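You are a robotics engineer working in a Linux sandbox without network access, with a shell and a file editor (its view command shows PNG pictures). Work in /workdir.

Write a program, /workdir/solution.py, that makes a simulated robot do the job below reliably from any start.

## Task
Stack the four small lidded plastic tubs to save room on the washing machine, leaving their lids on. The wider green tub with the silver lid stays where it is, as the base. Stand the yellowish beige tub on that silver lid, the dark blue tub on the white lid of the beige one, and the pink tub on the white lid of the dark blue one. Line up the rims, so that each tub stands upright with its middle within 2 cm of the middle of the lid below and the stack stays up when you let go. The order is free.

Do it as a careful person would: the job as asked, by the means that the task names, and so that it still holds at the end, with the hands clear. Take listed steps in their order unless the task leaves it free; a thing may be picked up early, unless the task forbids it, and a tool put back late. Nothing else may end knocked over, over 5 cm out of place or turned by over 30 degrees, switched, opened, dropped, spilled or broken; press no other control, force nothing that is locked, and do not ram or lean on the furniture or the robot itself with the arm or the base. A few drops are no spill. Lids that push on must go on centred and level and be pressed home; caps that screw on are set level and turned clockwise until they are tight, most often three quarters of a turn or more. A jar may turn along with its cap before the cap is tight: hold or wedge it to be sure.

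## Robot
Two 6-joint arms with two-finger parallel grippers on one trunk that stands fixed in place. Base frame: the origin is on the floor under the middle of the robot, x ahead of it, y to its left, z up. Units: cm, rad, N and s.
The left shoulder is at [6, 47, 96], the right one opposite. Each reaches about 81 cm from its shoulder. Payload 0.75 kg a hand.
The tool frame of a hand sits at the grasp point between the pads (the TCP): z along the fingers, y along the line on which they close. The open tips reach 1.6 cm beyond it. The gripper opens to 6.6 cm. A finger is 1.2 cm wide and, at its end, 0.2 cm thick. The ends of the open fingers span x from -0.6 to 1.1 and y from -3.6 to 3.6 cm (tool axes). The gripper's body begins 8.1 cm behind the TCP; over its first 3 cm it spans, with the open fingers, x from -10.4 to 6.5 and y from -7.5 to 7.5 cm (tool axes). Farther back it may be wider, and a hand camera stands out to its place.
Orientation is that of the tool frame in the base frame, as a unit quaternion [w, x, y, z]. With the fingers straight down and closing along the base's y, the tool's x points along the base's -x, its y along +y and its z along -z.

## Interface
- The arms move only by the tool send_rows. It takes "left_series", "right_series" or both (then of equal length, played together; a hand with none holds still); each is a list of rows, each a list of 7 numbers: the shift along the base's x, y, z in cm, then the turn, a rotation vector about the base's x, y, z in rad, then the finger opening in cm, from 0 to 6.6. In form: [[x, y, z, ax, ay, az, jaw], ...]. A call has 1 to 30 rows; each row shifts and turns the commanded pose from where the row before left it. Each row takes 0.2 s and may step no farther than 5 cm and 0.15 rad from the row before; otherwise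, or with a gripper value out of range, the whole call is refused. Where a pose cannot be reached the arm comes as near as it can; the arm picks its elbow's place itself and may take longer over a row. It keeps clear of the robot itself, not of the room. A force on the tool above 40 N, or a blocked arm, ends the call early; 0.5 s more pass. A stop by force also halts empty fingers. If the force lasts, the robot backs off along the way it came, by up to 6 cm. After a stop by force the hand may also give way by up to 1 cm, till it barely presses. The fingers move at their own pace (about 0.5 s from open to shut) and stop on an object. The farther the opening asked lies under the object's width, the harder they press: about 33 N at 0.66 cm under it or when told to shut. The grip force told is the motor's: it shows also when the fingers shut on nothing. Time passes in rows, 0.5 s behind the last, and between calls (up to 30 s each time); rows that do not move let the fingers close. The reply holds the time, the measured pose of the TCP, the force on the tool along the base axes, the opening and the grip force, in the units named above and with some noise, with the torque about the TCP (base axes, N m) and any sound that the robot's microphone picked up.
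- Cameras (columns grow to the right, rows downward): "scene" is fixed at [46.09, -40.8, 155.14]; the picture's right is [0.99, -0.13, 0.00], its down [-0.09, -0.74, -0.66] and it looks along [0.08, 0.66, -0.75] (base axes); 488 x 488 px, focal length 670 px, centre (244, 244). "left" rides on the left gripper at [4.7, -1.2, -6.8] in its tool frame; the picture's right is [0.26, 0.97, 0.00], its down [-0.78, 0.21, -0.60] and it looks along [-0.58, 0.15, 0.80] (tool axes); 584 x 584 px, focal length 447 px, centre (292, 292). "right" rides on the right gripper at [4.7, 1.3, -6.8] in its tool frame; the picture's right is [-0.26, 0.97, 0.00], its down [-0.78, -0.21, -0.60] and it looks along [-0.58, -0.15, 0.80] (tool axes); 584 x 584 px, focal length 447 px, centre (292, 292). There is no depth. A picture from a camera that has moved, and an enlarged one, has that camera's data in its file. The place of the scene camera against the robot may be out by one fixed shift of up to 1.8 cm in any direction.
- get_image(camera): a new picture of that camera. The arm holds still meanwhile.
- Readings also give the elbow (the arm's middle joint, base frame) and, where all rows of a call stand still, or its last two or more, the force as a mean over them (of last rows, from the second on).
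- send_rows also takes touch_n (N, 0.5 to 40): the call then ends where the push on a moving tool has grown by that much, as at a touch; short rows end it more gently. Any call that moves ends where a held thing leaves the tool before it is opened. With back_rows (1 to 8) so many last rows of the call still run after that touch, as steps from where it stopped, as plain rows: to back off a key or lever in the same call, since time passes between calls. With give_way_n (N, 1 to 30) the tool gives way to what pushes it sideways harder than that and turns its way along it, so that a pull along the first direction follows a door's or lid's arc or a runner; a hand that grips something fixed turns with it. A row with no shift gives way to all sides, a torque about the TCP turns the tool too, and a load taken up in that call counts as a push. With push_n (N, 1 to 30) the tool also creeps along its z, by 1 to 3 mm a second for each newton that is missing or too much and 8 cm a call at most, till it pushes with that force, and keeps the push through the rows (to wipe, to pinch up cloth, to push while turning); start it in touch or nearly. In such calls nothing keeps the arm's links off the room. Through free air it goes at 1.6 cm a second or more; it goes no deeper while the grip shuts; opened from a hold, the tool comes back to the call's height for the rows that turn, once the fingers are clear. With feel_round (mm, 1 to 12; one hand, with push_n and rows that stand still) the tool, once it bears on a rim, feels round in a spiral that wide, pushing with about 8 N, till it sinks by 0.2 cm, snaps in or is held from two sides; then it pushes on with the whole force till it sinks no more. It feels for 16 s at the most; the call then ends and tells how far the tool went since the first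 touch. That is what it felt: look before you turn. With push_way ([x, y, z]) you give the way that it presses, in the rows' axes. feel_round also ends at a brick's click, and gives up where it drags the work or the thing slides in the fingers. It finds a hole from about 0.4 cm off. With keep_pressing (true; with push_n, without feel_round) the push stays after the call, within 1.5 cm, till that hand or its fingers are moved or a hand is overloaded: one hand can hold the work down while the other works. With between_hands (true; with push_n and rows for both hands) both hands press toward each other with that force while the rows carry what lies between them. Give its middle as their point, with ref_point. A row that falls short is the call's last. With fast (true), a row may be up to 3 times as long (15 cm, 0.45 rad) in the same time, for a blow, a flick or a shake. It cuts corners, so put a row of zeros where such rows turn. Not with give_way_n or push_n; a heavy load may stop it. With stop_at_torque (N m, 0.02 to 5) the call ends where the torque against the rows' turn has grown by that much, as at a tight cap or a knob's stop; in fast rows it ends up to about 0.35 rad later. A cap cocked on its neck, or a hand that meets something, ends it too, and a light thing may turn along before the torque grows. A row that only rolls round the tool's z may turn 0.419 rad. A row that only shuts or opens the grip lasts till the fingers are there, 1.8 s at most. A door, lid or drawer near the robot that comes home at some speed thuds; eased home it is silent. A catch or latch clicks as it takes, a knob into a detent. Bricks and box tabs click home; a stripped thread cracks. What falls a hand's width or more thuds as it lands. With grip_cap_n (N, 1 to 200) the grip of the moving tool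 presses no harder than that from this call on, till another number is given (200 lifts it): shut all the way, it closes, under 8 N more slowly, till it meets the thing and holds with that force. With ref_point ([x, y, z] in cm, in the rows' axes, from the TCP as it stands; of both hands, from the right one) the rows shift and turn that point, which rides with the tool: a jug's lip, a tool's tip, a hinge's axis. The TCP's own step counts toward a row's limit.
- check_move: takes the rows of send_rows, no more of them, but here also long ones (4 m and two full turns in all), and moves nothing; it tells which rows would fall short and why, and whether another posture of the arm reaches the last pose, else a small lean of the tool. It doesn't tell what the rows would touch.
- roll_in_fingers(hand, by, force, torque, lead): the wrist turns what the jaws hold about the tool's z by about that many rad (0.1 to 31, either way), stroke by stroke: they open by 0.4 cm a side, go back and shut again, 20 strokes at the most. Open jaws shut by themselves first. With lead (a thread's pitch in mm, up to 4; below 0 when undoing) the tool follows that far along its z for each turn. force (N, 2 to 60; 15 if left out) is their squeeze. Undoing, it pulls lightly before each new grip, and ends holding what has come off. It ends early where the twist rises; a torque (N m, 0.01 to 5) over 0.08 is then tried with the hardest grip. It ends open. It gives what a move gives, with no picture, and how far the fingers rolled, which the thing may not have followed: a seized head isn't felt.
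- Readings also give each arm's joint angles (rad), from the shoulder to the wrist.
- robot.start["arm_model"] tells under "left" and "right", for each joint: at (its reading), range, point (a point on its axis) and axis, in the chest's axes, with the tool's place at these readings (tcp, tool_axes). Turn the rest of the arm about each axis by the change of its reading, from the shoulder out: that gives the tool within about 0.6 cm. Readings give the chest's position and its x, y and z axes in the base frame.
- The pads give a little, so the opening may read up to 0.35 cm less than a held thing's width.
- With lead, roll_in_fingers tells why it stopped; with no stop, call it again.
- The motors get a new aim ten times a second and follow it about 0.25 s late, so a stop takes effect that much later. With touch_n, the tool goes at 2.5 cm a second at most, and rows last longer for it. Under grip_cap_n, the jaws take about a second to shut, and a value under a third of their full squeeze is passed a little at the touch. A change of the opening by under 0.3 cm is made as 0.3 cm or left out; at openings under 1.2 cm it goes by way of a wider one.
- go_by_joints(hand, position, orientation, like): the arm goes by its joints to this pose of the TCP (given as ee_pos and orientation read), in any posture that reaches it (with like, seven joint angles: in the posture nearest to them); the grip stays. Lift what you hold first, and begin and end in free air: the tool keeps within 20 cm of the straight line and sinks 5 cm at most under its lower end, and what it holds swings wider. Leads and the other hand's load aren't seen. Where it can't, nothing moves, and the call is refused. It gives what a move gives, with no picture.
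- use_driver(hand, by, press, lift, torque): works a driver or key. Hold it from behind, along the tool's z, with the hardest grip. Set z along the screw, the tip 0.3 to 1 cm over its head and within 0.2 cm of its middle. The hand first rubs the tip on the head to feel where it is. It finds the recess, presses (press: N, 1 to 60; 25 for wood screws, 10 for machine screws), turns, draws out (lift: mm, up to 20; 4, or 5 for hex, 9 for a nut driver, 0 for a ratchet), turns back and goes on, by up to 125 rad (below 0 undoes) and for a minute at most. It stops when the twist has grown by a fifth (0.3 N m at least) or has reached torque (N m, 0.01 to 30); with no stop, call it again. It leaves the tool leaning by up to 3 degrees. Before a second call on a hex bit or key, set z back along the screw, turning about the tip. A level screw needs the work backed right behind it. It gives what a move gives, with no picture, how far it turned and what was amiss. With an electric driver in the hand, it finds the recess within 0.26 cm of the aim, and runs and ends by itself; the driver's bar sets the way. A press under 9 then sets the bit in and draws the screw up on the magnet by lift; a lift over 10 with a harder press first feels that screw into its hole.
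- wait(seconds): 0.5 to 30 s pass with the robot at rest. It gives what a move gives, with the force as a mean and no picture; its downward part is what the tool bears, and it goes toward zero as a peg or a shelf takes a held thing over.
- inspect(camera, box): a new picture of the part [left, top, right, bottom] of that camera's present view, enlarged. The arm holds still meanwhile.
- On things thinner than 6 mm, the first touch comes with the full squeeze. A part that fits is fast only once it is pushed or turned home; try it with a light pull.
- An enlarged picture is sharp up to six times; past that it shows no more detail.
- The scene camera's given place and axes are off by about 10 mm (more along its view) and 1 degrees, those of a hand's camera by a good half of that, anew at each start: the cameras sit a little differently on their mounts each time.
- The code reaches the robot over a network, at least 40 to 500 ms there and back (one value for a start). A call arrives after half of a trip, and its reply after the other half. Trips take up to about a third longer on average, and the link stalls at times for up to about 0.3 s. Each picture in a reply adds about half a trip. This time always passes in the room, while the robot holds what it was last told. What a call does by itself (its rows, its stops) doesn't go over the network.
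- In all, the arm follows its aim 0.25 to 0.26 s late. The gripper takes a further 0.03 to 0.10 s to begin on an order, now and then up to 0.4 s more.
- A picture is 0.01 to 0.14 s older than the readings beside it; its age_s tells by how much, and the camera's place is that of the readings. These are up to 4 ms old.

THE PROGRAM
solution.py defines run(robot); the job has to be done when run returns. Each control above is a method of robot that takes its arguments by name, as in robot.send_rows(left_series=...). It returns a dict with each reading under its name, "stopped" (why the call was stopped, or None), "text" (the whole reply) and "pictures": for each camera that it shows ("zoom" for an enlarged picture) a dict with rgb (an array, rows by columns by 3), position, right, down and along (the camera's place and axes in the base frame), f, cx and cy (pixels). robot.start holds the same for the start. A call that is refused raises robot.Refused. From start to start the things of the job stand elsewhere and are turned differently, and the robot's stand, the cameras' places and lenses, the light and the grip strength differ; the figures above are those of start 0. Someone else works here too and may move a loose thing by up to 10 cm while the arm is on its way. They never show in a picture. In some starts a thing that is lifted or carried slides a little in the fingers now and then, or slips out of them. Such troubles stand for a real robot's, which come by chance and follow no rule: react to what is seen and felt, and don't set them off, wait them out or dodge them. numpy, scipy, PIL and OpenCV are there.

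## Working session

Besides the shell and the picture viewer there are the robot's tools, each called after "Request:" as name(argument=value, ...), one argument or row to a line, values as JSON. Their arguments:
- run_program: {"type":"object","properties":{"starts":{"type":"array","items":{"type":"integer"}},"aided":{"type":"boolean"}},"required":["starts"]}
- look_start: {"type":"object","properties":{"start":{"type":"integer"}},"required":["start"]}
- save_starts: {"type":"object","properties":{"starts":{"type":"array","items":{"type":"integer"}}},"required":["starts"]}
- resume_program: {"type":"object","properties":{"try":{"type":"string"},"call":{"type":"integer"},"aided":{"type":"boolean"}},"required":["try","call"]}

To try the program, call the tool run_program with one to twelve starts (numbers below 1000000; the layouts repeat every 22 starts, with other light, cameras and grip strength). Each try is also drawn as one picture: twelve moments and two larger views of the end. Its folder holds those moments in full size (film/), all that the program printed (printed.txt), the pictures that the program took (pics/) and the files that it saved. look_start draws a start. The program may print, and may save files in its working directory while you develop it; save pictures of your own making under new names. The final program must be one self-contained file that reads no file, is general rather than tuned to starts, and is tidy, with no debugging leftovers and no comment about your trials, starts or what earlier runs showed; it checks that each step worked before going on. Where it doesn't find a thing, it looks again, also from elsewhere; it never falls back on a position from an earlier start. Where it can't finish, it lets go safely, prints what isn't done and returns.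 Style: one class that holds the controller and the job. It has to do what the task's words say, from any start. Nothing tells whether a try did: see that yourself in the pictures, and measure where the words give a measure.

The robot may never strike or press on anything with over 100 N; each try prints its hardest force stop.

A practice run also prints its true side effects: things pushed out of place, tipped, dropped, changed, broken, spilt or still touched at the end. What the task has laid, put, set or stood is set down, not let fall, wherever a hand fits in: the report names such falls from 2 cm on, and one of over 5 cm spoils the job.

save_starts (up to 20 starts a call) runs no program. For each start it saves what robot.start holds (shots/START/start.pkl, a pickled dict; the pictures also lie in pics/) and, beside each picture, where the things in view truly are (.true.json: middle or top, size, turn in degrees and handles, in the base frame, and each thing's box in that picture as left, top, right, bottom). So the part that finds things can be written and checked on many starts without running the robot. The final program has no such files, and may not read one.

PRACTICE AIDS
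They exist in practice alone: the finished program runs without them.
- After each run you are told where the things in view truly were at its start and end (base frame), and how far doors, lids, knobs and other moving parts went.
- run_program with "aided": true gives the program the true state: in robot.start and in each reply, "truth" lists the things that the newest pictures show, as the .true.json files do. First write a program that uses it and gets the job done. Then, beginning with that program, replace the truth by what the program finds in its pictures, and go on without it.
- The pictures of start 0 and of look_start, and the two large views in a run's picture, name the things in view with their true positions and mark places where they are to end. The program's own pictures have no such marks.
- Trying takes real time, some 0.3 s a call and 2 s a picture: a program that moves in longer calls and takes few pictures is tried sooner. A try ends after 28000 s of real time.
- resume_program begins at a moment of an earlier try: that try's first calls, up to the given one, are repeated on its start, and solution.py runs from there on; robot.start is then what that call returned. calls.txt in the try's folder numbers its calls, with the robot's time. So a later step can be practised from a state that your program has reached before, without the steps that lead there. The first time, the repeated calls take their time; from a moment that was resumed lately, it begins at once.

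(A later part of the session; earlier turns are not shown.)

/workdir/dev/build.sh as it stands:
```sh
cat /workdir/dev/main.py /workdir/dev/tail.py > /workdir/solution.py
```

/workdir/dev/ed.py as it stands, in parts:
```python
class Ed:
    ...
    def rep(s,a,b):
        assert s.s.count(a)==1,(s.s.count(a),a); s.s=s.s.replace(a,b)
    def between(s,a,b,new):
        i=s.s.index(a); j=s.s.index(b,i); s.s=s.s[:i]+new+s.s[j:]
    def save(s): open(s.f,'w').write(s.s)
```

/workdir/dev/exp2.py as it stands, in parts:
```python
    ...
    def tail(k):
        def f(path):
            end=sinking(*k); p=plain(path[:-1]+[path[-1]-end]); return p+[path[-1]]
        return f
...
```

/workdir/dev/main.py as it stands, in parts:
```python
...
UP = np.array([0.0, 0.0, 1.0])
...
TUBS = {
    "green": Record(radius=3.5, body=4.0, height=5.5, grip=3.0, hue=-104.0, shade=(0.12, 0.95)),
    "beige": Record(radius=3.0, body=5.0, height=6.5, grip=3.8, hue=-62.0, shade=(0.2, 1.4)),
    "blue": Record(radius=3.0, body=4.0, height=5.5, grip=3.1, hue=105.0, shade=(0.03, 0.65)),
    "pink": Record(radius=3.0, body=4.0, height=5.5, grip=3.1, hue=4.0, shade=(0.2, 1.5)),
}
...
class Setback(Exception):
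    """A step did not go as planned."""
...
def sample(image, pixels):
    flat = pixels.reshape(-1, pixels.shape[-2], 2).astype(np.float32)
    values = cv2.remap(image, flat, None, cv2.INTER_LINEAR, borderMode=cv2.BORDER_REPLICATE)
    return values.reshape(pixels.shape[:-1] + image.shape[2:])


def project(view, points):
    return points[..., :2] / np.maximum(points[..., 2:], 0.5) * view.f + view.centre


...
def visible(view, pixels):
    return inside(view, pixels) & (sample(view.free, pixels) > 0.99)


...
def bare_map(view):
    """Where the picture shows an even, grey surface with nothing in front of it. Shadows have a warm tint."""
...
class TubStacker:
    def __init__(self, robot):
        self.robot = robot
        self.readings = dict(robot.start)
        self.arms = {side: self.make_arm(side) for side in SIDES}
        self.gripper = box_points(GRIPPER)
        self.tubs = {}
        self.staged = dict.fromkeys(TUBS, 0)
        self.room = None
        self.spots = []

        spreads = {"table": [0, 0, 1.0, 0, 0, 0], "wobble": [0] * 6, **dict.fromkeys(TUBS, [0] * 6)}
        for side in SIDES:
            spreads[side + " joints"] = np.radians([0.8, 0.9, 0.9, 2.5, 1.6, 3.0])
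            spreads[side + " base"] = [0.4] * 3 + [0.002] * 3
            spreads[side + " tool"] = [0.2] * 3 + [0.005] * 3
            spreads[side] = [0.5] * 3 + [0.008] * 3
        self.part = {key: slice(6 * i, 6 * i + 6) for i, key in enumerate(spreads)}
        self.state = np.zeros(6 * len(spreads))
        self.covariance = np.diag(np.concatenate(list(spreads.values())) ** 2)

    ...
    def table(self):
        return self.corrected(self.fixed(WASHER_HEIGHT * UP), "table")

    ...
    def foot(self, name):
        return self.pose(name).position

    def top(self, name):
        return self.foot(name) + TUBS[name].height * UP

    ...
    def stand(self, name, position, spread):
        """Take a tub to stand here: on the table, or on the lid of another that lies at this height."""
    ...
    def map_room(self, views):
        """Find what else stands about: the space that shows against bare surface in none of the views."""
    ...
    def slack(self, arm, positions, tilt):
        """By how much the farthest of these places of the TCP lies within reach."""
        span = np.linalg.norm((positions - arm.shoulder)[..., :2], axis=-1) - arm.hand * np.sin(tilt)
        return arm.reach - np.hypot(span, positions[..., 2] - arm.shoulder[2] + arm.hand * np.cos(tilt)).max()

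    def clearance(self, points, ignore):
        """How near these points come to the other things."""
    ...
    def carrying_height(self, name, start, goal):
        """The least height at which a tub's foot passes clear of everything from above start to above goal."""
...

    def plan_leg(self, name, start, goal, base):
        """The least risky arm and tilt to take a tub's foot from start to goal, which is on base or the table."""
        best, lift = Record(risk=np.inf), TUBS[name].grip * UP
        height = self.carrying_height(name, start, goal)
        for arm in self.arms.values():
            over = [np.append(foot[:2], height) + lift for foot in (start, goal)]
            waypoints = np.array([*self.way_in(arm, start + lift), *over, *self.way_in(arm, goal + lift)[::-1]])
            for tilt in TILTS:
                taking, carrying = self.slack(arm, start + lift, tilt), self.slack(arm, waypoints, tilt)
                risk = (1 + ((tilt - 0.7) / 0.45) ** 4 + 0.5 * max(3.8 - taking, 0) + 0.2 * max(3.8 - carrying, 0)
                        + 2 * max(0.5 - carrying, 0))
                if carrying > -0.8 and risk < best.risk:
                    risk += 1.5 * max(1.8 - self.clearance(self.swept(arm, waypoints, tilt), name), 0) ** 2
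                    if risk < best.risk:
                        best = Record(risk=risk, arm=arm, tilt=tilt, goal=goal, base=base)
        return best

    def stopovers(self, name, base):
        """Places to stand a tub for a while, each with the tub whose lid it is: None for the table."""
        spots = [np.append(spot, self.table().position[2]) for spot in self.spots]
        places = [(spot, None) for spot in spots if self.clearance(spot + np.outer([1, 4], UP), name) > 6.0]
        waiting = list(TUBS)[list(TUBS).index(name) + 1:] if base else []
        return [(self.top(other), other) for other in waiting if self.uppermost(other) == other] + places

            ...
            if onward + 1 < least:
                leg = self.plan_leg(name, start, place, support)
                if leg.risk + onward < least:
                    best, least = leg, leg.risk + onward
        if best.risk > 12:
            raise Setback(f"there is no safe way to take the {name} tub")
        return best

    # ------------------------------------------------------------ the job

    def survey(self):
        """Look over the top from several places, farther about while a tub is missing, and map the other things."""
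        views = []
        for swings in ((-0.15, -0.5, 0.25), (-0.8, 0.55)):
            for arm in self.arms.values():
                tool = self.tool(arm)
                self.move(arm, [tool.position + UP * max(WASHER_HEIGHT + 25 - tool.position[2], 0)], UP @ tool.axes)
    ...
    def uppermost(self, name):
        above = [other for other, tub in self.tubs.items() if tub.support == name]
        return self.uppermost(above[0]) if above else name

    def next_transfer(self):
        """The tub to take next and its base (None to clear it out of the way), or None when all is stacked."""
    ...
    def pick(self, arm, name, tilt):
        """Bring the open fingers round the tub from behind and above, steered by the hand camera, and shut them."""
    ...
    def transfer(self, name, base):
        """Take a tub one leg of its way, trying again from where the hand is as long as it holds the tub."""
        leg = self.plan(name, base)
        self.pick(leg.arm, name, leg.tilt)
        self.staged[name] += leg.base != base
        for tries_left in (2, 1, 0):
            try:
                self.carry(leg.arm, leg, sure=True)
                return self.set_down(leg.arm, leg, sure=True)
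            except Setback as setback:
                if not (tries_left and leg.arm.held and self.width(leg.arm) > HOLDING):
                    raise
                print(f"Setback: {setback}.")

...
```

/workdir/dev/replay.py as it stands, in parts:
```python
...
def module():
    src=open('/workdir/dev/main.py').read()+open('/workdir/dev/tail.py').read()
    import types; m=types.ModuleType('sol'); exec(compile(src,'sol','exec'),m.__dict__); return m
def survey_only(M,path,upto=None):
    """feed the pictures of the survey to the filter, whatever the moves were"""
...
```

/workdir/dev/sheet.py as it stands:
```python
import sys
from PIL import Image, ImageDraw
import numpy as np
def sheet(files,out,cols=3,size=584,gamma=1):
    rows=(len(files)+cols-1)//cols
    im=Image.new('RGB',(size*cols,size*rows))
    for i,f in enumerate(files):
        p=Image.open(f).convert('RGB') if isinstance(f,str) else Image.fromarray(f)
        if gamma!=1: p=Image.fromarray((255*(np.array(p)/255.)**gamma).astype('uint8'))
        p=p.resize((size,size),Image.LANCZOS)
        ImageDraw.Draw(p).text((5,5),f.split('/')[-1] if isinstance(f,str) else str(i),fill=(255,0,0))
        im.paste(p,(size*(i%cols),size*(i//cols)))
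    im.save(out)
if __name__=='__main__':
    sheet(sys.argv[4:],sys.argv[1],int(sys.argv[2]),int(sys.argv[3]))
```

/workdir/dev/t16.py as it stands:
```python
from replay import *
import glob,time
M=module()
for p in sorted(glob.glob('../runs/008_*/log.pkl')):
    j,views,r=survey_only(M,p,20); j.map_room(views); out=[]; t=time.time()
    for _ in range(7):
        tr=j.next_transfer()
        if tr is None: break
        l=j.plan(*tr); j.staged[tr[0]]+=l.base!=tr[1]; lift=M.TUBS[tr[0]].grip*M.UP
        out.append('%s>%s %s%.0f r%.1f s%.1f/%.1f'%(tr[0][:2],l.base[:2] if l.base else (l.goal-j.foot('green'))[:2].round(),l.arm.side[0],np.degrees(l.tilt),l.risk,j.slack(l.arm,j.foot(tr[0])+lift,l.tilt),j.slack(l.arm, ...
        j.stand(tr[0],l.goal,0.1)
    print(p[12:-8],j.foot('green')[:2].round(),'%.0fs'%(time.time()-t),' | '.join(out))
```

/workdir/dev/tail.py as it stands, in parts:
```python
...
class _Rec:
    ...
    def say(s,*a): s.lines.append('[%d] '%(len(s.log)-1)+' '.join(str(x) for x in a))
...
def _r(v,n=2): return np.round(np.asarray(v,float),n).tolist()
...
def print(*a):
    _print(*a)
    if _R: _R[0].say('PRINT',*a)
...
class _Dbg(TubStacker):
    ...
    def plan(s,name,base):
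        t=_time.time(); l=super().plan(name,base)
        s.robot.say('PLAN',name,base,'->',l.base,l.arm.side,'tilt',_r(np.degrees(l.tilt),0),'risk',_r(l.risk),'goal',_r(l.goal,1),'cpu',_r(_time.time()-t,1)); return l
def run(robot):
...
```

```bash
cd /workdir/dev && cat > e.py <<'E'
from ed import Ed
e=Ed()
e.between('    def map_room(self, views):','        self.room = Record(corner=corner','''    def map_room(self, views):
        """Find what else stands this side of the tubs: space that shows against bare surface in none of the views,
        while most of the space round it does."""
        corner = np.round(np.append(self.foot("green")[:2] - (40, 50), self.table().position[2] + 1))
        cells = corner + np.moveaxis(np.indices((55, 100, 32)), 0, -1)
        witnesses, clear = np.zeros(cells.shape[:3]), np.zeros(cells.shape[:3], bool)
        for view in views:
            camera = self.camera(view)
            points = (cells - camera.position) @ camera.axes
            pixels = project(view, points)
            seen = visible(view, pixels) & (points[..., 2] > 3)
            witnesses += seen & (sample(view.shade.astype(np.float32), pixels) > 0.45)
            clear |= seen & (sample(bare_map(view), pixels) > 0.99)
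        solid = (witnesses >= 2) & ~clear & (cells[..., 0] < max(self.foot(name)[0] for name in self.tubs))
        for name in self.tubs:
            solid[np.linalg.norm((cells - self.foot(name))[..., :2], axis=-1) < TUBS[name].radius + 3] = False
        solid = ndimage.binary_opening(solid, np.ones((3, 3, 3)))
        for level in range(1, solid.shape[2]):
            solid[..., level] &= ndimage.binary_dilation(solid[..., level - 1])
        labels, count = ndimage.label(solid)
        for label in range(1, count + 1):
            thing = labels == label
            solid[thing] = clear[ndimage.binary_dilation(thing, iterations=2) & ~thing].mean() > 0.5
''')
e.save()
E
cat ed.py; python e.py && sed -n '/def map_room/,/moving/p' main.py && python t16.py && python t17.py | grep -A6 -E 'start(7|6|11|10) '
```

```text
class Ed:
    def __init__(s,f='/workdir/dev/main.py'): s.f=f; s.s=open(f).read()
    def rep(s,a,b):
        assert s.s.count(a)==1,(s.s.count(a),a); s.s=s.s.replace(a,b)
    def between(s,a,b,new):
        i=s.s.index(a); j=s.s.index(b,i); s.s=s.s[:i]+new+s.s[j:]
    def save(s): open(s.f,'w').write(s.s)
    def map_room(self, views):
        """Find what else stands this side of the tubs: space that shows against bare surface in none of the views,
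        while most of the space round it does."""
        corner = np.round(np.append(self.foot("green")[:2] - (40, 50), self.table().position[2] + 1))
        cells = corner + np.moveaxis(np.indices((55, 100, 32)), 0, -1)
        witnesses, clear = np.zeros(cells.shape[:3]), np.zeros(cells.shape[:3], bool)
        for view in views:
            camera = self.camera(view)
            points = (cells - camera.position) @ camera.axes
            pixels = project(view, points)
            seen = visible(view, pixels) & (points[..., 2] > 3)
            witnesses += seen & (sample(view.shade.astype(np.float32), pixels) > 0.45)
            clear |= seen & (sample(bare_map(view), pixels) > 0.99)
        solid = (witnesses >= 2) & ~clear & (cells[..., 0] < max(self.foot(name)[0] for name in self.tubs))
        for name in self.tubs:
            solid[np.linalg.norm((cells - self.foot(name))[..., :2], axis=-1) < TUBS[name].radius + 3] = False
        solid = ndimage.binary_opening(solid, np.ones((3, 3, 3)))
        for level in range(1, solid.shape[2]):
            solid[..., level] &= ndimage.binary_dilation(solid[..., level - 1])
        labels, count = ndimage.label(solid)
        for label in range(1, count + 1):
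            thing = labels == label
            solid[thing] = clear[ndimage.binary_dilation(thing, iterations=2) & ~thing].mean() > 0.5
        self.room = Record(corner=corner, distance=ndimage.distance_transform_edt(~solid) - 0.3)
        if not self.spots:
            feet = np.array([self.foot(name)[:2] for name in self.tubs])
            hull = cv2.convexHull(feet.astype(np.float32))
            grid = cells[::2, ::2, 0, :2].reshape(-1, 2).tolist()
            self.spots = [*feet, *(spot for spot in grid if cv2.pointPolygonTest(hull, spot, True) > -1.0)]

    # ------------------------------------------------------------ moving
start0 [64.  5.] 0s be>pi r38 r2.4 s3.3/5.0 | be>gr l59 r1.3 s9.7/4.3 | bl>be l59 r1.9 s13.7/3.1 | pi>bl l62 r2.3 s10.9/2.3
start10 [57.  3.] 1s be>pi r29 r1.0 s6.7/7.1 | be>gr l44 r1.0 s9.4/4.8 | bl>be l53 r1.5 s17.4/5.8 | pi>bl l56 r1.6 s13.6/4.8
start11 [62. -7.] 1s be>gr r38 r1.8 s10.7/1.2 | bl>pi l59 r1.9 s9.0/2.8 | bl>be r56 r1.6 s18.9/5.0 | pi>bl r59 r1.8 s20.3/4.1
start14 [52.  3.] 2s be>pi r29 r1.0 s11.3/10.9 | be>gr l41 r1.0 s11.2/7.4 | bl>be l47 r1.5 s20.1/7.5 | pi>bl l53 r1.5 s15.7/7.3
start18 [65.  3.] 1s be>pi r41 r3.1 s4.2/6.0 | be>gr l59 r1.6 s8.3/2.7 | bl>be l59 r2.2 s12.0/1.5 | pi>bl l65 r2.8 s10.0/1.5
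start29 [63. 13.] 1s be>pi r59 r8.0 s4.6/5.3 | be>gr l41 r1.0 s11.4/4.8 | bl>be l53 r1.5 s16.7/6.8 | pi>bl l53 r1.5 s15.9/4.9
start6 [66. -6.] 0s be>gr r50 r2.6 s10.1/1.2 | bl>pi l59 r2.3 s6.8/1.0 | bl>be r59 r2.1 s16.2/2.2 | pi>bl r65 r2.6 s17.8/2.2
start7 [63. 13.] 1s be>pi r59 r8.0 s4.6/5.2 | be>gr l41 r1.0 s11.4/4.8 | bl>be l53 r1.5 s16.6/6.8 | pi>bl l53 r1.5 s15.9/4.9
start10 [57.3  3.3 85. ]
   beige left h8.5 t56 r21.2 s1.0/-0.2 pink -1.5 at[-11.  -5.   4.] g[  6.5  -1.4 -10. ] step22/57
   beige right h8.5 t56 r7.9 s14.4/3.1 room -0.3 at[-13. -23.   8.] g[ 6.5 -1.4 -8. ] step11/51
   blue left h15.0 t53 r1.5 s17.4/4.9 beige 1.3 at[ 3.  2. 13.] g[1.1 3.3 1.6] step33/53
   blue right h15.0 None
   pink left h20.5 t56 r1.6 s13.6/3.6 blue 1.3 at[ 3.  2. 19.] g[1.1 3.3 1.6] step38/58
   pink right h20.5 t62 r2.3 s17.4/1.3 blue 1.4 at[-2.  3. 19.] g[1.1 3.3 1.6] step35/55
start11 [62.2 -6.7 84.9]
   beige left h8.5 None
   beige right h8.5 t38 r1.8 s10.7/0.4 room 1.7 at[-11. -21.   7.] g[ 6.5 -2.8 -8. ] step15/51
   blue left h15.0 None
   blue right h15.0 t65 r11.6 s1.8/-0.2 green -0.3 at[-2.  2.  5.] g[ 1.9 -7.5 -8. ] step22/59
   pink left h20.5 None
   pink right h20.5 t59 r1.8 s20.3/2.9 blue 1.3 at[-1.  3. 19.] g[1.1 3.3 1.6] step35/55
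--
start6 [66.  -5.7 84.8]
   beige left h8.5 None
   beige right h8.5 t50 r2.6 s10.1/0.5 pink 1.0 at[-11.  -9.   6.] g[ 2.   7.5 -6.5] step17/52
   blue left h15.0 None
   blue right h15.0 None
   pink left h20.5 None
   pink right h20.5 t65 r2.6 s17.8/1.2 blue 1.4 at[-1.  3. 19.] g[1.1 3.3 1.6] step35/55
start7 [63.1 12.9 84.8]
   beige left h8.5 t50 r9.8 s2.4/1.0 pink -0.4 at[-10.  -6.   4.] g[ 6.5  0.  -8. ] step21/56
   beige right h8.5 None
   blue left h15.0 t53 r1.5 s16.6/5.8 beige 1.3 at[ 2.  3. 13.] g[1.1 3.3 1.6] step34/54
   blue right h15.0 None
   pink left h20.5 t53 r1.5 s15.9/3.7 blue 1.3 at[ 2.  3. 19.] g[1.1 3.3 1.6] step37/57
   pink right h20.5 None
```

```bash
cd /workdir/dev && cat > e.py <<'E'
from ed import Ed
e=Ed()
e.between('    def plan_leg(self, name, start, goal, base):','        for arm in self.arms.values():\n            over =','''    def plan_leg(self, name, goal, base):
        """The least risky arm and tilt to take a tub's foot to goal, which is on base or on the table."""
        best, start, lift = Record(risk=np.inf), self.foot(name), TUBS[name].grip * UP
        height = self.carrying_height(name, start, goal)
''')
e.rep("best = Record(risk=risk, arm=arm, tilt=tilt, goal=goal, base=base)","best = Record(risk=risk, name=name, arm=arm, tilt=tilt, goal=goal, base=base)")
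e.between('    def stopovers(self, name, base):','    # ------------------------------------------------------------ the job','''    def stopovers(self, name):
        """Places to stand a tub for a while, each with the tub whose lid it is: None for the table."""
        spots = [np.append(spot, self.table().position[2]) for spot in self.spots]
        places = [(spot, None) for spot in spots if self.clearance(spot + np.outer([1, 4], UP), name) > 6.0]
        lids = [(self.top(other), other) for other in self.waiting(name)[1:] if self.uppermost(other) == other]
        return [place for place in lids + places if np.linalg.norm(place[0] - self.foot(name)) > 3.0]

    def waiting(self, name):
        """This tub and those that come after it in the stack."""
        return list(TUBS)[list(TUBS).index(name):]

    def plan(self, name, base):
        """The next leg: this tub's way onto its base, or a tub's way to a stopover if that makes it much safer."""
        if base is None:
            legs = [self.plan_leg(name, place, None) for place, support in self.stopovers(name) if not support]
            return min(legs, key=lambda leg: leg.risk, default=Record(risk=np.inf))
        best = self.plan_leg(name, self.top(base), base)
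        least = best.risk - self.detours[name]
        for mover in [other for other in self.waiting(name) if self.uppermost(other) == other] * (least > 2.8):
            tub, home = self.tubs[mover], self.tubs[mover].position
            for place, support in self.stopovers(mover):
                tub.position = home + place - self.foot(mover)
                onward = self.plan_leg(name, self.top(base), base).risk + 0.5
                tub.position = home
                if onward + 1 < least:
                    leg = self.plan_leg(mover, place, support)
                    if leg.risk + onward < least:
                        best, least = leg, leg.risk + onward
        return best

''')
e.rep("self.staged = dict","self.detours = dict")
e.rep('''        leg = self.plan(name, base)
        self.pick(leg.arm, name, leg.tilt)
        self.staged[name] += leg.base != base
''','''        leg = self.plan(name, base)
        if leg.risk > 12:
            raise Setback(f"there is no safe way to take the {name} tub")
        self.pick(leg.arm, leg.name, leg.tilt)
        self.detours[name] += (leg.name, leg.base) != (name, base)
''')
e.save()
t=Ed('/workdir/dev/tail.py')
t.rep("s.robot.say('PLAN',name,base,'->',l.base,l.arm.side,'tilt',_r(np.degrees(l.tilt),0),'risk',_r(l.risk),'goal',_r(l.goal,1),'cpu',_r(_time.time()-t,1)); return l",
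"""if l.risk<99: s.robot.say('PLAN',name,base,':',l.name,'->',l.base,l.arm.side,'tilt',_r(np.degrees(l.tilt),0),'risk',_r(l.risk),'goal',_r(l.goal,1),'cpu',_r(_time.time()-t,1))
        return l""")
t.save()
E
python e.py && cat > t16.py <<'E'
from replay import *
import glob,time
M=module()
def plans(j):
    out=[]
    for _ in range(8):
        tr=j.next_transfer()
        if tr is None: break
        l=j.plan(*tr)
        if l.risk>99: out.append('NONE %s'%(tr,)); break
        j.detours[tr[0]]+=(l.name,l.base)!=tr; lift=M.TUBS[l.name].grip*M.UP
        out.append('%s>%s %s%.0f r%.1f s%.1f/%.1f'%(l.name[:2],l.base[:2] if l.base else (l.goal-j.foot('green'))[:2].round(),l.arm.side[0],np.degrees(l.tilt),l.risk,j.slack(l.arm,j.foot(l.name)+lift,l.tilt),j.slack(l.arm,l.goal+lift,l.tilt)))
        j.stand(l.name,l.goal,0.1)
    return ' | '.join(out)
if __name__=='__main__':
  for p in sorted(glob.glob('../runs/008_*/log.pkl')):
    j,views,r=survey_only(M,p,20); j.map_room(views); t=time.time(); o=plans(j)
    print(p[12:-8],j.foot('green')[:2].round(),'%.0fs'%(time.time()-t),o)
E
python t16.py
```

```text
Traceback (most recent call last):
  File "/workdir/dev/t16.py", line 17, in <module>
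    j,views,r=survey_only(M,p,20); j.map_room(views); t=time.time(); o=plans(j)
                                                                       ~~~~~^^^
  File "/workdir/dev/t16.py", line 9, in plans
    l=j.plan(*tr)
  File "sol", line 1155, in plan
  File "sol", line 887, in plan
TypeError: can't multiply sequence by non-int of type 'numpy.bool'
```

```bash
cd /workdir/dev && cat > e.py <<'E'
from ed import Ed
e=Ed()
e.rep('''        for mover in [other for other in self.waiting(name) if self.uppermost(other) == other] * (least > 2.8):
''','''        for mover in [other for other in self.waiting(name) if self.uppermost(other) == other and least > 2.8]:
''')
e.save()
E
python e.py; python t16.py
```

```text
start0 [64.  5.] 0s be>pi r38 r2.4 s3.3/5.0 | be>gr l59 r1.3 s9.7/4.3 | bl>be l59 r1.9 s13.7/3.1 | pi>bl l62 r2.3 s10.9/2.3
start10 [57.  3.] 1s be>pi r29 r1.0 s6.7/7.1 | be>gr l44 r1.0 s9.4/4.8 | bl>be l53 r1.5 s17.4/5.8 | pi>bl l56 r1.6 s13.6/4.8
start11 [62. -7.] 1s be>gr r38 r1.8 s10.7/1.2 | bl>pi l59 r1.9 s9.0/2.8 | bl>be r56 r1.6 s18.9/5.0 | pi>bl r59 r1.8 s20.3/4.1
start14 [52.  3.] 2s be>pi r29 r1.0 s11.3/10.9 | be>gr l41 r1.0 s11.2/7.4 | bl>be l47 r1.5 s20.1/7.5 | pi>bl l53 r1.5 s15.7/7.3
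start18 [65.  3.] 1s be>pi r41 r3.1 s4.2/6.0 | be>gr l59 r1.6 s8.3/2.7 | bl>be l59 r2.2 s12.0/1.5 | pi>bl l65 r2.8 s10.0/1.5
start29 [63. 13.] 2s pi>[-10.   0.] l41 r1.0 s12.7/14.3 | be>gr l53 r5.0 s3.1/8.3 | bl>be l53 r1.5 s16.7/6.8 | pi>bl l53 r1.5 s17.5/4.9
start6 [66. -6.] 0s be>gr r50 r2.6 s10.1/1.2 | bl>pi l59 r2.3 s6.8/1.0 | bl>be r59 r2.1 s16.2/2.2 | pi>bl r65 r2.6 s17.8/2.2
start7 [63. 13.] 2s pi>[-10.   0.] l41 r1.0 s12.8/14.4 | be>gr l53 r5.1 s3.1/8.3 | bl>be l53 r1.5 s16.6/6.8 | pi>bl l53 r1.5 s17.6/4.9
```

```bash
cd /workdir/dev && cat > e.py <<'E'
from ed import Ed
e=Ed()
e.between('            hull = cv2.convexHull(feet.astype','    # ------------------------------------------------------------ moving','''            xs, ys = (np.linspace(low, high, 2 + int((high - low) / 3)) for low, high in zip(feet.min(0), feet.max(0)))
            self.spots = [*feet, *((x, y) for x in xs for y in ys)]

''')
e.save()
E
python e.py; python t16.py; sh build.sh
```

```text
start0 [64.  5.] 1s be>pi r38 r2.4 s3.3/5.0 | be>gr l59 r1.3 s9.7/4.3 | bl>be l59 r1.9 s13.7/3.1 | pi>bl l62 r2.3 s10.9/2.3
start10 [57.  3.] 3s be>pi r29 r1.0 s6.7/7.1 | be>gr l44 r1.0 s9.4/4.8 | bl>be l53 r1.5 s17.4/5.8 | pi>bl l56 r1.6 s13.6/4.8
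start11 [62. -7.] 2s be>gr r38 r1.8 s10.7/1.2 | bl>[-12.  13.] l41 r1.0 s4.6/12.3 | bl>be r56 r1.5 s7.0/5.0 | pi>bl r59 r1.8 s20.3/4.1
start14 [52.  3.] 6s be>pi r29 r1.0 s11.3/10.9 | be>gr l41 r1.0 s11.2/7.4 | bl>be l47 r1.5 s20.1/7.5 | pi>bl l53 r1.5 s15.7/7.3
start18 [65.  3.] 1s be>pi r41 r3.1 s4.2/6.0 | be>gr l59 r1.6 s8.3/2.7 | bl>be l59 r2.2 s12.0/1.5 | pi>bl l65 r2.8 s10.0/1.5
start29 [63. 13.] 6s pi>[-12.   1.] l41 r1.0 s12.7/16.7 | be>gr l50 r3.8 s2.4/7.5 | bl>be l53 r1.5 s16.7/6.8 | pi>bl l53 r1.5 s20.0/4.9
start6 [66. -6.] 1s be>gr r50 r2.6 s10.1/1.2 | bl>[-12.  13.] l50 r1.0 s4.8/12.5 | bl>be r59 r2.1 s4.3/2.2 | pi>bl r65 r2.6 s17.8/2.2
start7 [63. 13.] 6s pi>[-12.   1.] l41 r1.0 s12.8/16.7 | be>gr l50 r3.9 s2.4/7.5 | bl>be l53 r1.5 s16.6/6.8 | pi>bl l53 r1.5 s20.0/4.9
```

Request:
run_program(
  starts=[0,6,7,14],
  aided=true,
)

```text
start 0: the program ran to its end; ended at 523 s after 365 calls; force stops 2, the hardest at 40 N; side effects: jar was dropped, not set down; picture: runs/010_start0/film.png
truly, at the start (base frame, cm): body butter jar middle [62.3, -10.0, 87.5], turned 90.0 degrees; clay mask lid middle [64.3, 3.0, 89.8], turned 90.0 degrees; night cream jar middle [62.3, 16.0, 87.0], turned 90.0 degrees; body butter lid middle [62.3, -10.0, 90.8], turned 90.0 degrees; sugar scrub jar middle [52.3, -2.0, 87.0], turned 90.0 degrees; night cream lid middle [62.3, 16.0, 89.8], turned 90.0 degrees; dosing cup middle [51.9, -23.0, 88.5], turned 90.0 degrees; sugar scrub lid middle [52.3, -2.0, 89.8], turned 90.0 degrees; washing machine program dial middle [36.2, -4.5, 77.6], turned to -0.0 degrees (shut 0.0, open 315.0); washing machine power button middle [37.0, -20.0, 76.0], slid to -0.0 (shut 0.0, open 0.2); washing machine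 start button middle [37.0, -30.5, 76.0], slid to -0.0 (shut 0.0, open 0.2); washing machine soap drawer middle [45.3, 13.6, 77.0], slid to 0.0 (shut 0.0, open 20.0); tumble dryer start button middle [35.0, 32.5, 76.0], slid to -0.0 (shut 0.0, open 0.2); tumble dryer power button middle [35.0, 43.0, 76.0], slid to -0.0 (shut 0.0, open 0.2); clay mask jar middle [64.3, 3.0, 87.0], turned 90.0 degrees; jug of liquid wash middle [71.9, -23.0, 91.5], turned -90.0 degrees
truly, at the end (base frame, cm): body butter jar middle [65.1, 2.7, 93.0], turned 115.0 degrees; clay mask lid middle [64.4, 3.0, 89.8], turned 90.0 degrees; night cream jar middle [63.7, 25.5, 86.9], turned -62.0 degrees; body butter lid middle [65.1, 2.7, 96.3], turned 115.0 degrees; sugar scrub jar middle [52.4, -1.9, 87.0], turned 90.0 degrees; night cream lid middle [63.7, 26.4, 89.6], turned -62.0 degrees; dosing cup middle [51.9, -23.0, 88.5], turned 90.0 degrees; sugar scrub lid middle [52.4, -1.9, 89.8], turned 90.0 degrees; clay mask jar middle [64.4, 3.0, 87.0], turned 90.0 degrees; washing machine program dial middle [36.2, -4.5, 77.6], turned to -0.0 degrees (shut 0.0, open 315.0); glass cleaner spray trigger middle [80.6, 20.7, 107.5], turned to -0.0 degrees (shut 0.0, open 20.0); washing machine soap drawer middle [45.3, 13.6, 77.0], slid to 0.0 (shut 0.0, open 20.0); limescale remover spray trigger middle [80.6, 4.7, 107.5], turned to -0.0 degrees (shut 0.0, open 20.0); jug of liquid wash middle [71.9, -23.0, 91.5], turned -90.0 degrees; glass cleaner spray middle [80.6, 17.0, 98.5], turned -90.0 degrees; limescale remover spray middle [80.6, 1.0, 98.5], turned -90.0 degrees
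truly, parts that move: washing machine program dial turns from 0 (shut) to 315 (open) degrees: -0 at the start, -0 to -0 on the way, -0 at the end; washing machine power button slides from 0 (shut) to 2 (open) mm: -0 at the start, -0 to -0 on the way, -0 at the end; washing machine start button slides from 0 (shut) to 2 (open) mm: -0 at the start, -0 to -0 on the way, -0 at the end; washing machine soap drawer slides from 0 (shut) to 200 (open) mm: 0 at the start, 0 to 0 on the way, 0 at the end; tumble dryer start button slides from 0 (shut) to 2 (open) mm: -0 at the start, -0 to -0 on the way, -0 at the end; tumble dryer power button slides from 0 (shut) to 2 (open) mm: -0 at the start, -0 to -0 on the way, -0 at the end; tumble dryer program dial turns from 0 (shut) to 315 (open) degrees: -0 at the start, -0 to -0 on the way, -0 at the end; glass cleaner spray trigger turns from 0 (shut) to 20 (open) degrees: -0 at the start, -0 to -0 on the way, -0 at the end
Setback: the blue tub is not where it was.
Setback: the blue tub is not where it was.
Setback: the blue tub is not where it was.
Setback: the left arm was stopped in row 6 (left hand): the held thing left the tool; the commanded pose is now the measured one.
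Setback: the beige tub is not where it was.
Setback: the beige tub is not where it was.
Setback: the beige tub is not where it was.
Setback: the left arm was stopped in row 10 (left hand): the force on the tool passed its limit at 40 N (the readings are from after the stop); the commanded pose is now the measured one.
Setback: the left arm was stopped in row 24 (left hand): the force on the tool passed its limit at 40 N (the readings are from after the stop); the commanded pose is now the measured one.
Setback: the beige tub is not where it was.
Setback: the beige tub is not where it was.
Setback: the beige tub is not where it was.
Setback: the beige tub is not where it was.
Setback: the beige tub is not where it was.
Setback: the beige tub is not where it was.
Setback: the beige tub is not where it was.
Setback: the blue tub is not where it was.
Setback: the left arm was stopped in row 12 (left hand): the held thing left the tool; the commanded pose is now the measured one.
Setback: the left arm is held up on its way.
Setback: the left arm is held up on its way.
Setback: the left arm is held up on its way.
Setback: the left arm is held up on its way.
Setback: the left arm is held up on its way.
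Setback: the left arm is held up on its way.
Setback: the left arm is held up on its way.
Setback: the left arm is held up on its way.
Setback: the left arm is held up on its way.
Setback: the left arm is held up on its way.
beige on green: 0.41 cm off
blue on beige: inf cm off
pink on blue: inf cm off

start 6: the program ran to its end; ended at 1280 s after 895 calls; force stops 1, the hardest at 40 N; side effects: jar tipped; jar is still touched; jar/cap is still touched; jar does not stay where it was left; jar/cap does not stay where it was left; picture: runs/010_start6/film.png
truly, at the start (base frame, cm): body butter jar middle [63.5, -20.0, 87.5], turned 90.0 degrees; clay mask lid middle [65.5, -7.0, 89.8], turned 90.0 degrees; night cream jar middle [63.5, 6.0, 87.0], turned 90.0 degrees; body butter lid middle [63.5, -20.0, 90.8], turned 90.0 degrees; sugar scrub jar middle [53.5, -12.0, 87.0], turned 90.0 degrees; night cream lid middle [63.5, 6.0, 89.8], turned 90.0 degrees; washing machine soap drawer middle [45.3, 3.6, 77.0], slid to 0.0 (shut 0.0, open 20.0); sugar scrub lid middle [53.5, -12.0, 89.8], turned 90.0 degrees; tumble dryer start button middle [35.0, 22.5, 76.0], slid to -0.0 (shut 0.0, open 0.2); washing machine program dial middle [36.2, -14.5, 77.6], turned to -0.0 degrees (shut 0.0, open 315.0); tumble dryer power button middle [35.0, 33.0, 76.0], slid to -0.0 (shut 0.0, open 0.2); clay mask jar middle [65.5, -7.0, 87.0], turned 90.0 degrees
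truly, at the end (base frame, cm): body butter jar middle [66.4, -6.9, 93.0], turned 96.0 degrees; clay mask lid middle [65.9, -6.7, 89.8], turned 92.0 degrees; night cream jar middle [51.9, 4.3, 93.6], turned 167.0 degrees; body butter lid middle [66.4, -6.9, 96.3], turned 96.0 degrees; sugar scrub jar middle [53.5, -12.0, 87.0], turned 90.0 degrees; night cream lid middle [53.3, 5.8, 95.5], turned 167.0 degrees; washing machine soap drawer middle [45.3, 3.6, 77.0], slid to 0.0 (shut 0.0, open 20.0); clay mask jar middle [65.9, -6.7, 87.0], turned 92.0 degrees; sugar scrub lid middle [53.5, -12.0, 89.8], turned 90.0 degrees; glass cleaner spray middle [80.6, 7.0, 98.5], turned -90.0 degrees; washing machine program dial middle [36.2, -14.5, 77.6], turned to -0.0 degrees (shut 0.0, open 315.0); limescale remover spray middle [80.6, -9.0, 98.5], turned -90.0 degrees; glass cleaner spray trigger middle [80.6, 10.7, 107.5], turned to -0.0 degrees (shut 0.0, open 20.0); limescale remover spray trigger middle [80.6, -5.3, 107.5], turned to -0.0 degrees (shut 0.0, open 20.0); hand-wash bowl middle [74.6, 35.0, 90.1], turned 90.0 degrees; washing machine cord middle [91.6, -2.6, 88.7]
truly, parts that move: washing machine soap drawer slides from 0 (shut) to 200 (open) mm: 0 at the start, 0 to 0 on the way, 0 at the end; tumble dryer start button slides from 0 (shut) to 2 (open) mm: -0 at the start, -0 to -0 on the way, -0 at the end; washing machine program dial turns from 0 (shut) to 315 (open) degrees: -0 at the start, -0 to -0 on the way, -0 at the end; tumble dryer power button slides from 0 (shut) to 2 (open) mm: -0 at the start, -0 to -0 on the way, -0 at the end; glass cleaner spray trigger turns from 0 (shut) to 20 (open) degrees: -0 at the start, -0 to -0 on the way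, -0 at the end; washing machine power button slides from 0 (shut) to 2 (open) mm: -0 at the start, -0 to -0 on the way, -0 at the end; washing machine start button slides from 0 (shut) to 2 (open) mm: -0 at the start, -0 to -0 on the way, -0 at the end; limescale remover spray trigger turns from 0 (shut) to 20 (open) degrees: -0 at the start, -0 to -0 on the way, -0 at the end
Setback: the beige tub is not where it was.
Setback: the beige tub is not where it was.
Setback: the beige tub is not where it was.
Setback: the beige tub is not where it was.
Setback: the beige tub does not get down onto its place.
Setback: the beige tub is not where it was.
Setback: the beige tub does not get down onto its place.
Setback: the beige tub does not get down onto its place.
Setback: the right arm was stopped in row 6 (right hand): the held thing left the tool; the commanded pose is now the measured one.
Setback: the beige tub is not where it was.
Setback: the beige tub does not get down onto its place.
Setback: the beige tub does not get down onto its place.
Setback: the left arm was stopped in row 10 (left hand): the held thing left the tool; the commanded pose is now the measured one.
Setback: the left arm is held up on its way.
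Setback: the blue tub is not where it was.
Setback: the blue tub is not where it was.
Setback: the blue tub is not where it was.
Setback: the left arm was stopped in row 7 (left hand): the held thing left the tool; the commanded pose is now the measured one.
Setback: the blue tub is not where it was.
Setback: the blue tub is not where it was.
Setback: the blue tub is not where it was.
Setback: the fingers do not get round the blue tub.
Setback: the blue tub is not where it was.
Setback: the beige tub is not where it was.
Setback: the beige tub is not where it was.
Setback: the blue tub is not where it was.
Setback: the right arm was stopped in row 22 (right hand): the force on the tool passed its limit at 40 N (the readings are from after the stop); the commanded pose is now the measured one.
Setback: the blue tub does not get down onto its place.
Setback: the blue tub does not get down onto its place.
Setback: the blue tub does not get down onto its place.
beige on green: 0.43 cm off
blue on beige: inf cm off
pink on blue: inf cm off

start 7: the program ran to its end; ended at 218 s after 142 calls; force stops 0; side effects: none; picture: runs/010_start7/film.png
truly, at the start (base frame, cm): body butter jar middle [61.1, 0.0, 87.5], turned 90.0 degrees; clay mask lid middle [63.1, 13.0, 89.8], turned 90.0 degrees; night cream jar middle [61.1, 26.0, 87.0], turned 90.0 degrees; body butter lid middle [61.1, 0.0, 90.8], turned 90.0 degrees; sugar scrub jar middle [51.1, 8.0, 87.0], turned 90.0 degrees; night cream lid middle [61.1, 26.0, 89.8], turned 90.0 degrees; dosing cup middle [50.7, -13.0, 88.5], turned 90.0 degrees; sugar scrub lid middle [51.1, 8.0, 89.8], turned 90.0 degrees; washing machine power button middle [37.0, -10.0, 76.0], slid to -0.0 (shut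 0.0, open 0.2); washing machine program dial middle [36.2, 5.5, 77.6], turned to -0.0 degrees (shut 0.0, open 315.0); washing machine start button middle [37.0, -20.5, 76.0], slid to -0.0 (shut 0.0, open 0.2); washing machine soap drawer middle [45.3, 23.6, 77.0], slid to 0.0 (shut 0.0, open 20.0); clay mask jar middle [63.1, 13.0, 87.0], turned 90.0 degrees; tumble dryer start button middle [35.0, 42.5, 76.0], slid to -0.0 (shut 0.0, open 0.2)
truly, at the end (base frame, cm): body butter jar middle [63.3, 13.1, 93.0], turned 102.0 degrees; clay mask lid middle [63.1, 13.0, 89.8], turned 90.0 degrees; night cream jar middle [63.3, 12.8, 99.0], turned 82.0 degrees; body butter lid middle [63.3, 13.1, 96.3], turned 102.0 degrees; sugar scrub jar middle [63.6, 13.2, 104.4], turned 104.0 degrees; night cream lid middle [63.3, 12.8, 101.7], turned 82.0 degrees; dosing cup middle [50.7, -13.0, 88.5], turned 90.0 degrees; sugar scrub lid middle [63.6, 13.2, 107.2], turned 104.0 degrees; washing machine soap drawer middle [45.3, 23.6, 77.0], slid to 0.0 (shut 0.0, open 20.0); clay mask jar middle [63.1, 13.0, 87.0], turned 90.0 degrees; washing machine program dial middle [36.2, 5.5, 77.6], turned to -0.0 degrees (shut 0.0, open 315.0); jug of liquid wash middle [70.7, -13.0, 91.5], turned -90.0 degrees; glass cleaner spray trigger middle [80.6, 30.7, 107.5], turned to -0.0 degrees (shut 0.0, open 20.0)
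truly, parts that move: washing machine power button slides from 0 (shut) to 2 (open) mm: -0 at the start, -0 to -0 on the way, -0 at the end; washing machine program dial turns from 0 (shut) to 315 (open) degrees: -0 at the start, -0 to -0 on the way, -0 at the end; washing machine start button slides from 0 (shut) to 2 (open) mm: -0 at the start, -0 to -0 on the way, -0 at the end; washing machine soap drawer slides from 0 (shut) to 200 (open) mm: 0 at the start, 0 to 0 on the way, 0 at the end; tumble dryer start button slides from 0 (shut) to 2 (open) mm: -0 at the start, -0 to -0 on the way, -0 at the end; tumble dryer program dial turns from 0 (shut) to 315 (open) degrees: -0 at the start, -0 to -0 on the way, -0 at the end; tumble dryer power button slides from 0 (shut) to 2 (open) mm: -0 at the start, -0 to -0 on the way, -0 at the end; glass cleaner spray trigger turns from 0 (shut) to 20 (open) degrees: -0 at the start, -0 to -0 on the way, -0 at the end
beige on green: 0.25 cm off
blue on beige: 0.34 cm off
pink on blue: 0.46 cm off

start 14: the program ran to its end; ended at 1337 s after 1067 calls; force stops 0; side effects: jar is still touched; jar does not stay where it was left; jar/cap does not stay where it was left; picture: runs/010_start14/film.png
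truly, at the start (base frame, cm): body butter jar middle [50.1, -10.0, 87.5], turned 90.0 degrees; clay mask lid middle [52.1, 3.0, 89.8], turned 90.0 degrees; night cream jar middle [50.1, 16.0, 87.0], turned 90.0 degrees; body butter lid middle [50.1, -10.0, 90.8], turned 90.0 degrees; sugar scrub jar middle [40.1, -2.0, 87.0], turned 90.0 degrees; night cream lid middle [50.1, 16.0, 89.8], turned 90.0 degrees; sugar scrub lid middle [40.1, -2.0, 89.8], turned 90.0 degrees; clay mask jar middle [52.1, 3.0, 87.0], turned 90.0 degrees; washing machine soap drawer middle [45.3, 13.6, 77.0], slid to 0.0 (shut 0.0, open 20.0); tumble dryer start button middle [35.0, 32.5, 76.0], slid to -0.0 (shut 0.0, open 0.2); washing machine program dial middle [36.2, -4.5, 77.6], turned to -0.0 degrees (shut 0.0, open 315.0); tap spout middle [76.5, -70.0, 113.0], turned to 0.0 degrees (shut 0.0, open 60.0); dosing cup middle [39.7, -23.0, 88.5], turned 90.0 degrees
truly, at the end (base frame, cm): body butter jar middle [52.3, 3.0, 93.0], turned 115.0 degrees; clay mask lid middle [52.2, 2.9, 89.8], turned 90.0 degrees; night cream jar middle [52.1, 2.9, 102.0], turned 76.0 degrees; body butter lid middle [52.3, 3.0, 96.3], turned 115.0 degrees; sugar scrub jar middle [40.1, -1.9, 87.0], turned 89.0 degrees; night cream lid middle [52.3, 2.9, 104.8], turned 76.0 degrees; clay mask jar middle [52.2, 2.9, 87.0], turned 90.0 degrees; sugar scrub lid middle [40.1, -1.9, 89.8], turned 89.0 degrees; dosing cup middle [39.7, -23.0, 88.5], turned 90.0 degrees; limescale remover spray trigger middle [80.6, 4.7, 107.5], turned to -0.0 degrees (shut 0.0, open 20.0); washing machine soap drawer middle [45.3, 13.6, 77.0], slid to 0.0 (shut 0.0, open 20.0); jug of liquid wash middle [59.7, -23.0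, 91.5], turned -90.0 degrees; limescale remover spray middle [80.6, 1.0, 98.5], turned -90.0 degrees; washing machine program dial middle [36.2, -4.5, 77.6], turned to -0.0 degrees (shut 0.0, open 315.0); glass cleaner spray middle [80.6, 17.0, 98.5], turned -90.0 degrees; glass cleaner spray trigger middle [80.6, 20.7, 107.5], turned to -0.0 degrees (shut 0.0, open 20.0)
truly, parts that move: washing machine soap drawer slides from 0 (shut) to 200 (open) mm: 0 at the start, 0 to 0 on the way, 0 at the end; tumble dryer start button slides from 0 (shut) to 2 (open) mm: -0 at the start, -0 to -0 on the way, -0 at the end; washing machine program dial turns from 0 (shut) to 315 (open) degrees: -0 at the start, -0 to -0 on the way, -0 at the end; tap spout turns from 0 (shut) to 60 (open) degrees: 0 at the start, 0 to 0 on the way, 0 at the end; tumble dryer power button slides from 0 (shut) to 2 (open) mm: -0 at the start, -0 to -0 on the way, -0 at the end; washing machine power button slides from 0 (shut) to 2 (open) mm: -0 at the start, -0 to -0 on the way, -0 at the end; washing machine start button slides from 0 (shut) to 2 (open) mm: -0 at the start, -0 to -0 on the way, -0 at the end; limescale remover spray trigger turns from 0 (shut) to 20 (open) degrees: -0 at the start, -0 to -0 on the way, -0 at the end
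Setback: the beige tub is not where it was.
Setback: the beige tub is not where it was.
Setback: the beige tub is not where it was.
Setback: the beige tub is not where it was.
Setback: the beige tub is not where it was.
Setback: the beige tub is not where it was.
Setback: the beige tub is not where it was.
Setback: the beige tub is not where it was.
Setback: the beige tub is not where it was.
Setback: the beige tub is not where it was.
Setback: the beige tub is not where it was.
Setback: the beige tub is not where it was.
Setback: the blue tub does not get down onto its place.
Setback: the beige tub is not where it was.
Setback: the beige tub is not where it was.
Setback: the beige tub is not where it was.
Setback: the beige tub is not where it was.
Setback: the beige tub is not where it was.
Setback: the beige tub is not where it was.
Setback: the beige tub is not where it was.
Setback: the beige tub is not where it was.
Setback: the beige tub is not where it was.
Setback: the beige tub is not where it was.
Setback: the beige tub is not where it was.
Setback: the beige tub is not where it was.
Setback: the beige tub is not where it was.
Setback: the beige tub is not where it was.
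Setback: the beige tub is not where it was.
Setback: the beige tub is not where it was.
Setback: the beige tub is not where it was.
Setback: the beige tub is not where it was.
Setback: the beige tub is not where it was.
Setback: the beige tub is not where it was.
Setback: the beige tub is not where it was.
Setback: the blue tub does not get down onto its place.
Setback: the beige tub is not where it was.
Setback: the beige tub is not where it was.
Setback: the beige tub is not where it was.
Setback: the beige tub is not where it was.
Setback: the beige tub is not where it was.
Setback: the beige tub is not where it was.
Setback: the beige tub is not where it was.
Setback: the beige tub is not where it was.
Setback: the beige tub is not where it was.
Setback: the blue tub is not where it was.
Setback: the beige tub is not where it was.
Setback: the beige tub is not where it was.
Setback: the beige tub is not where it was.
Setback: the beige tub is not where it was.
Setback: the beige tub is not where it was.
beige on green: 0.15 cm off
blue on beige: inf cm off
pink on blue: inf cm off
```

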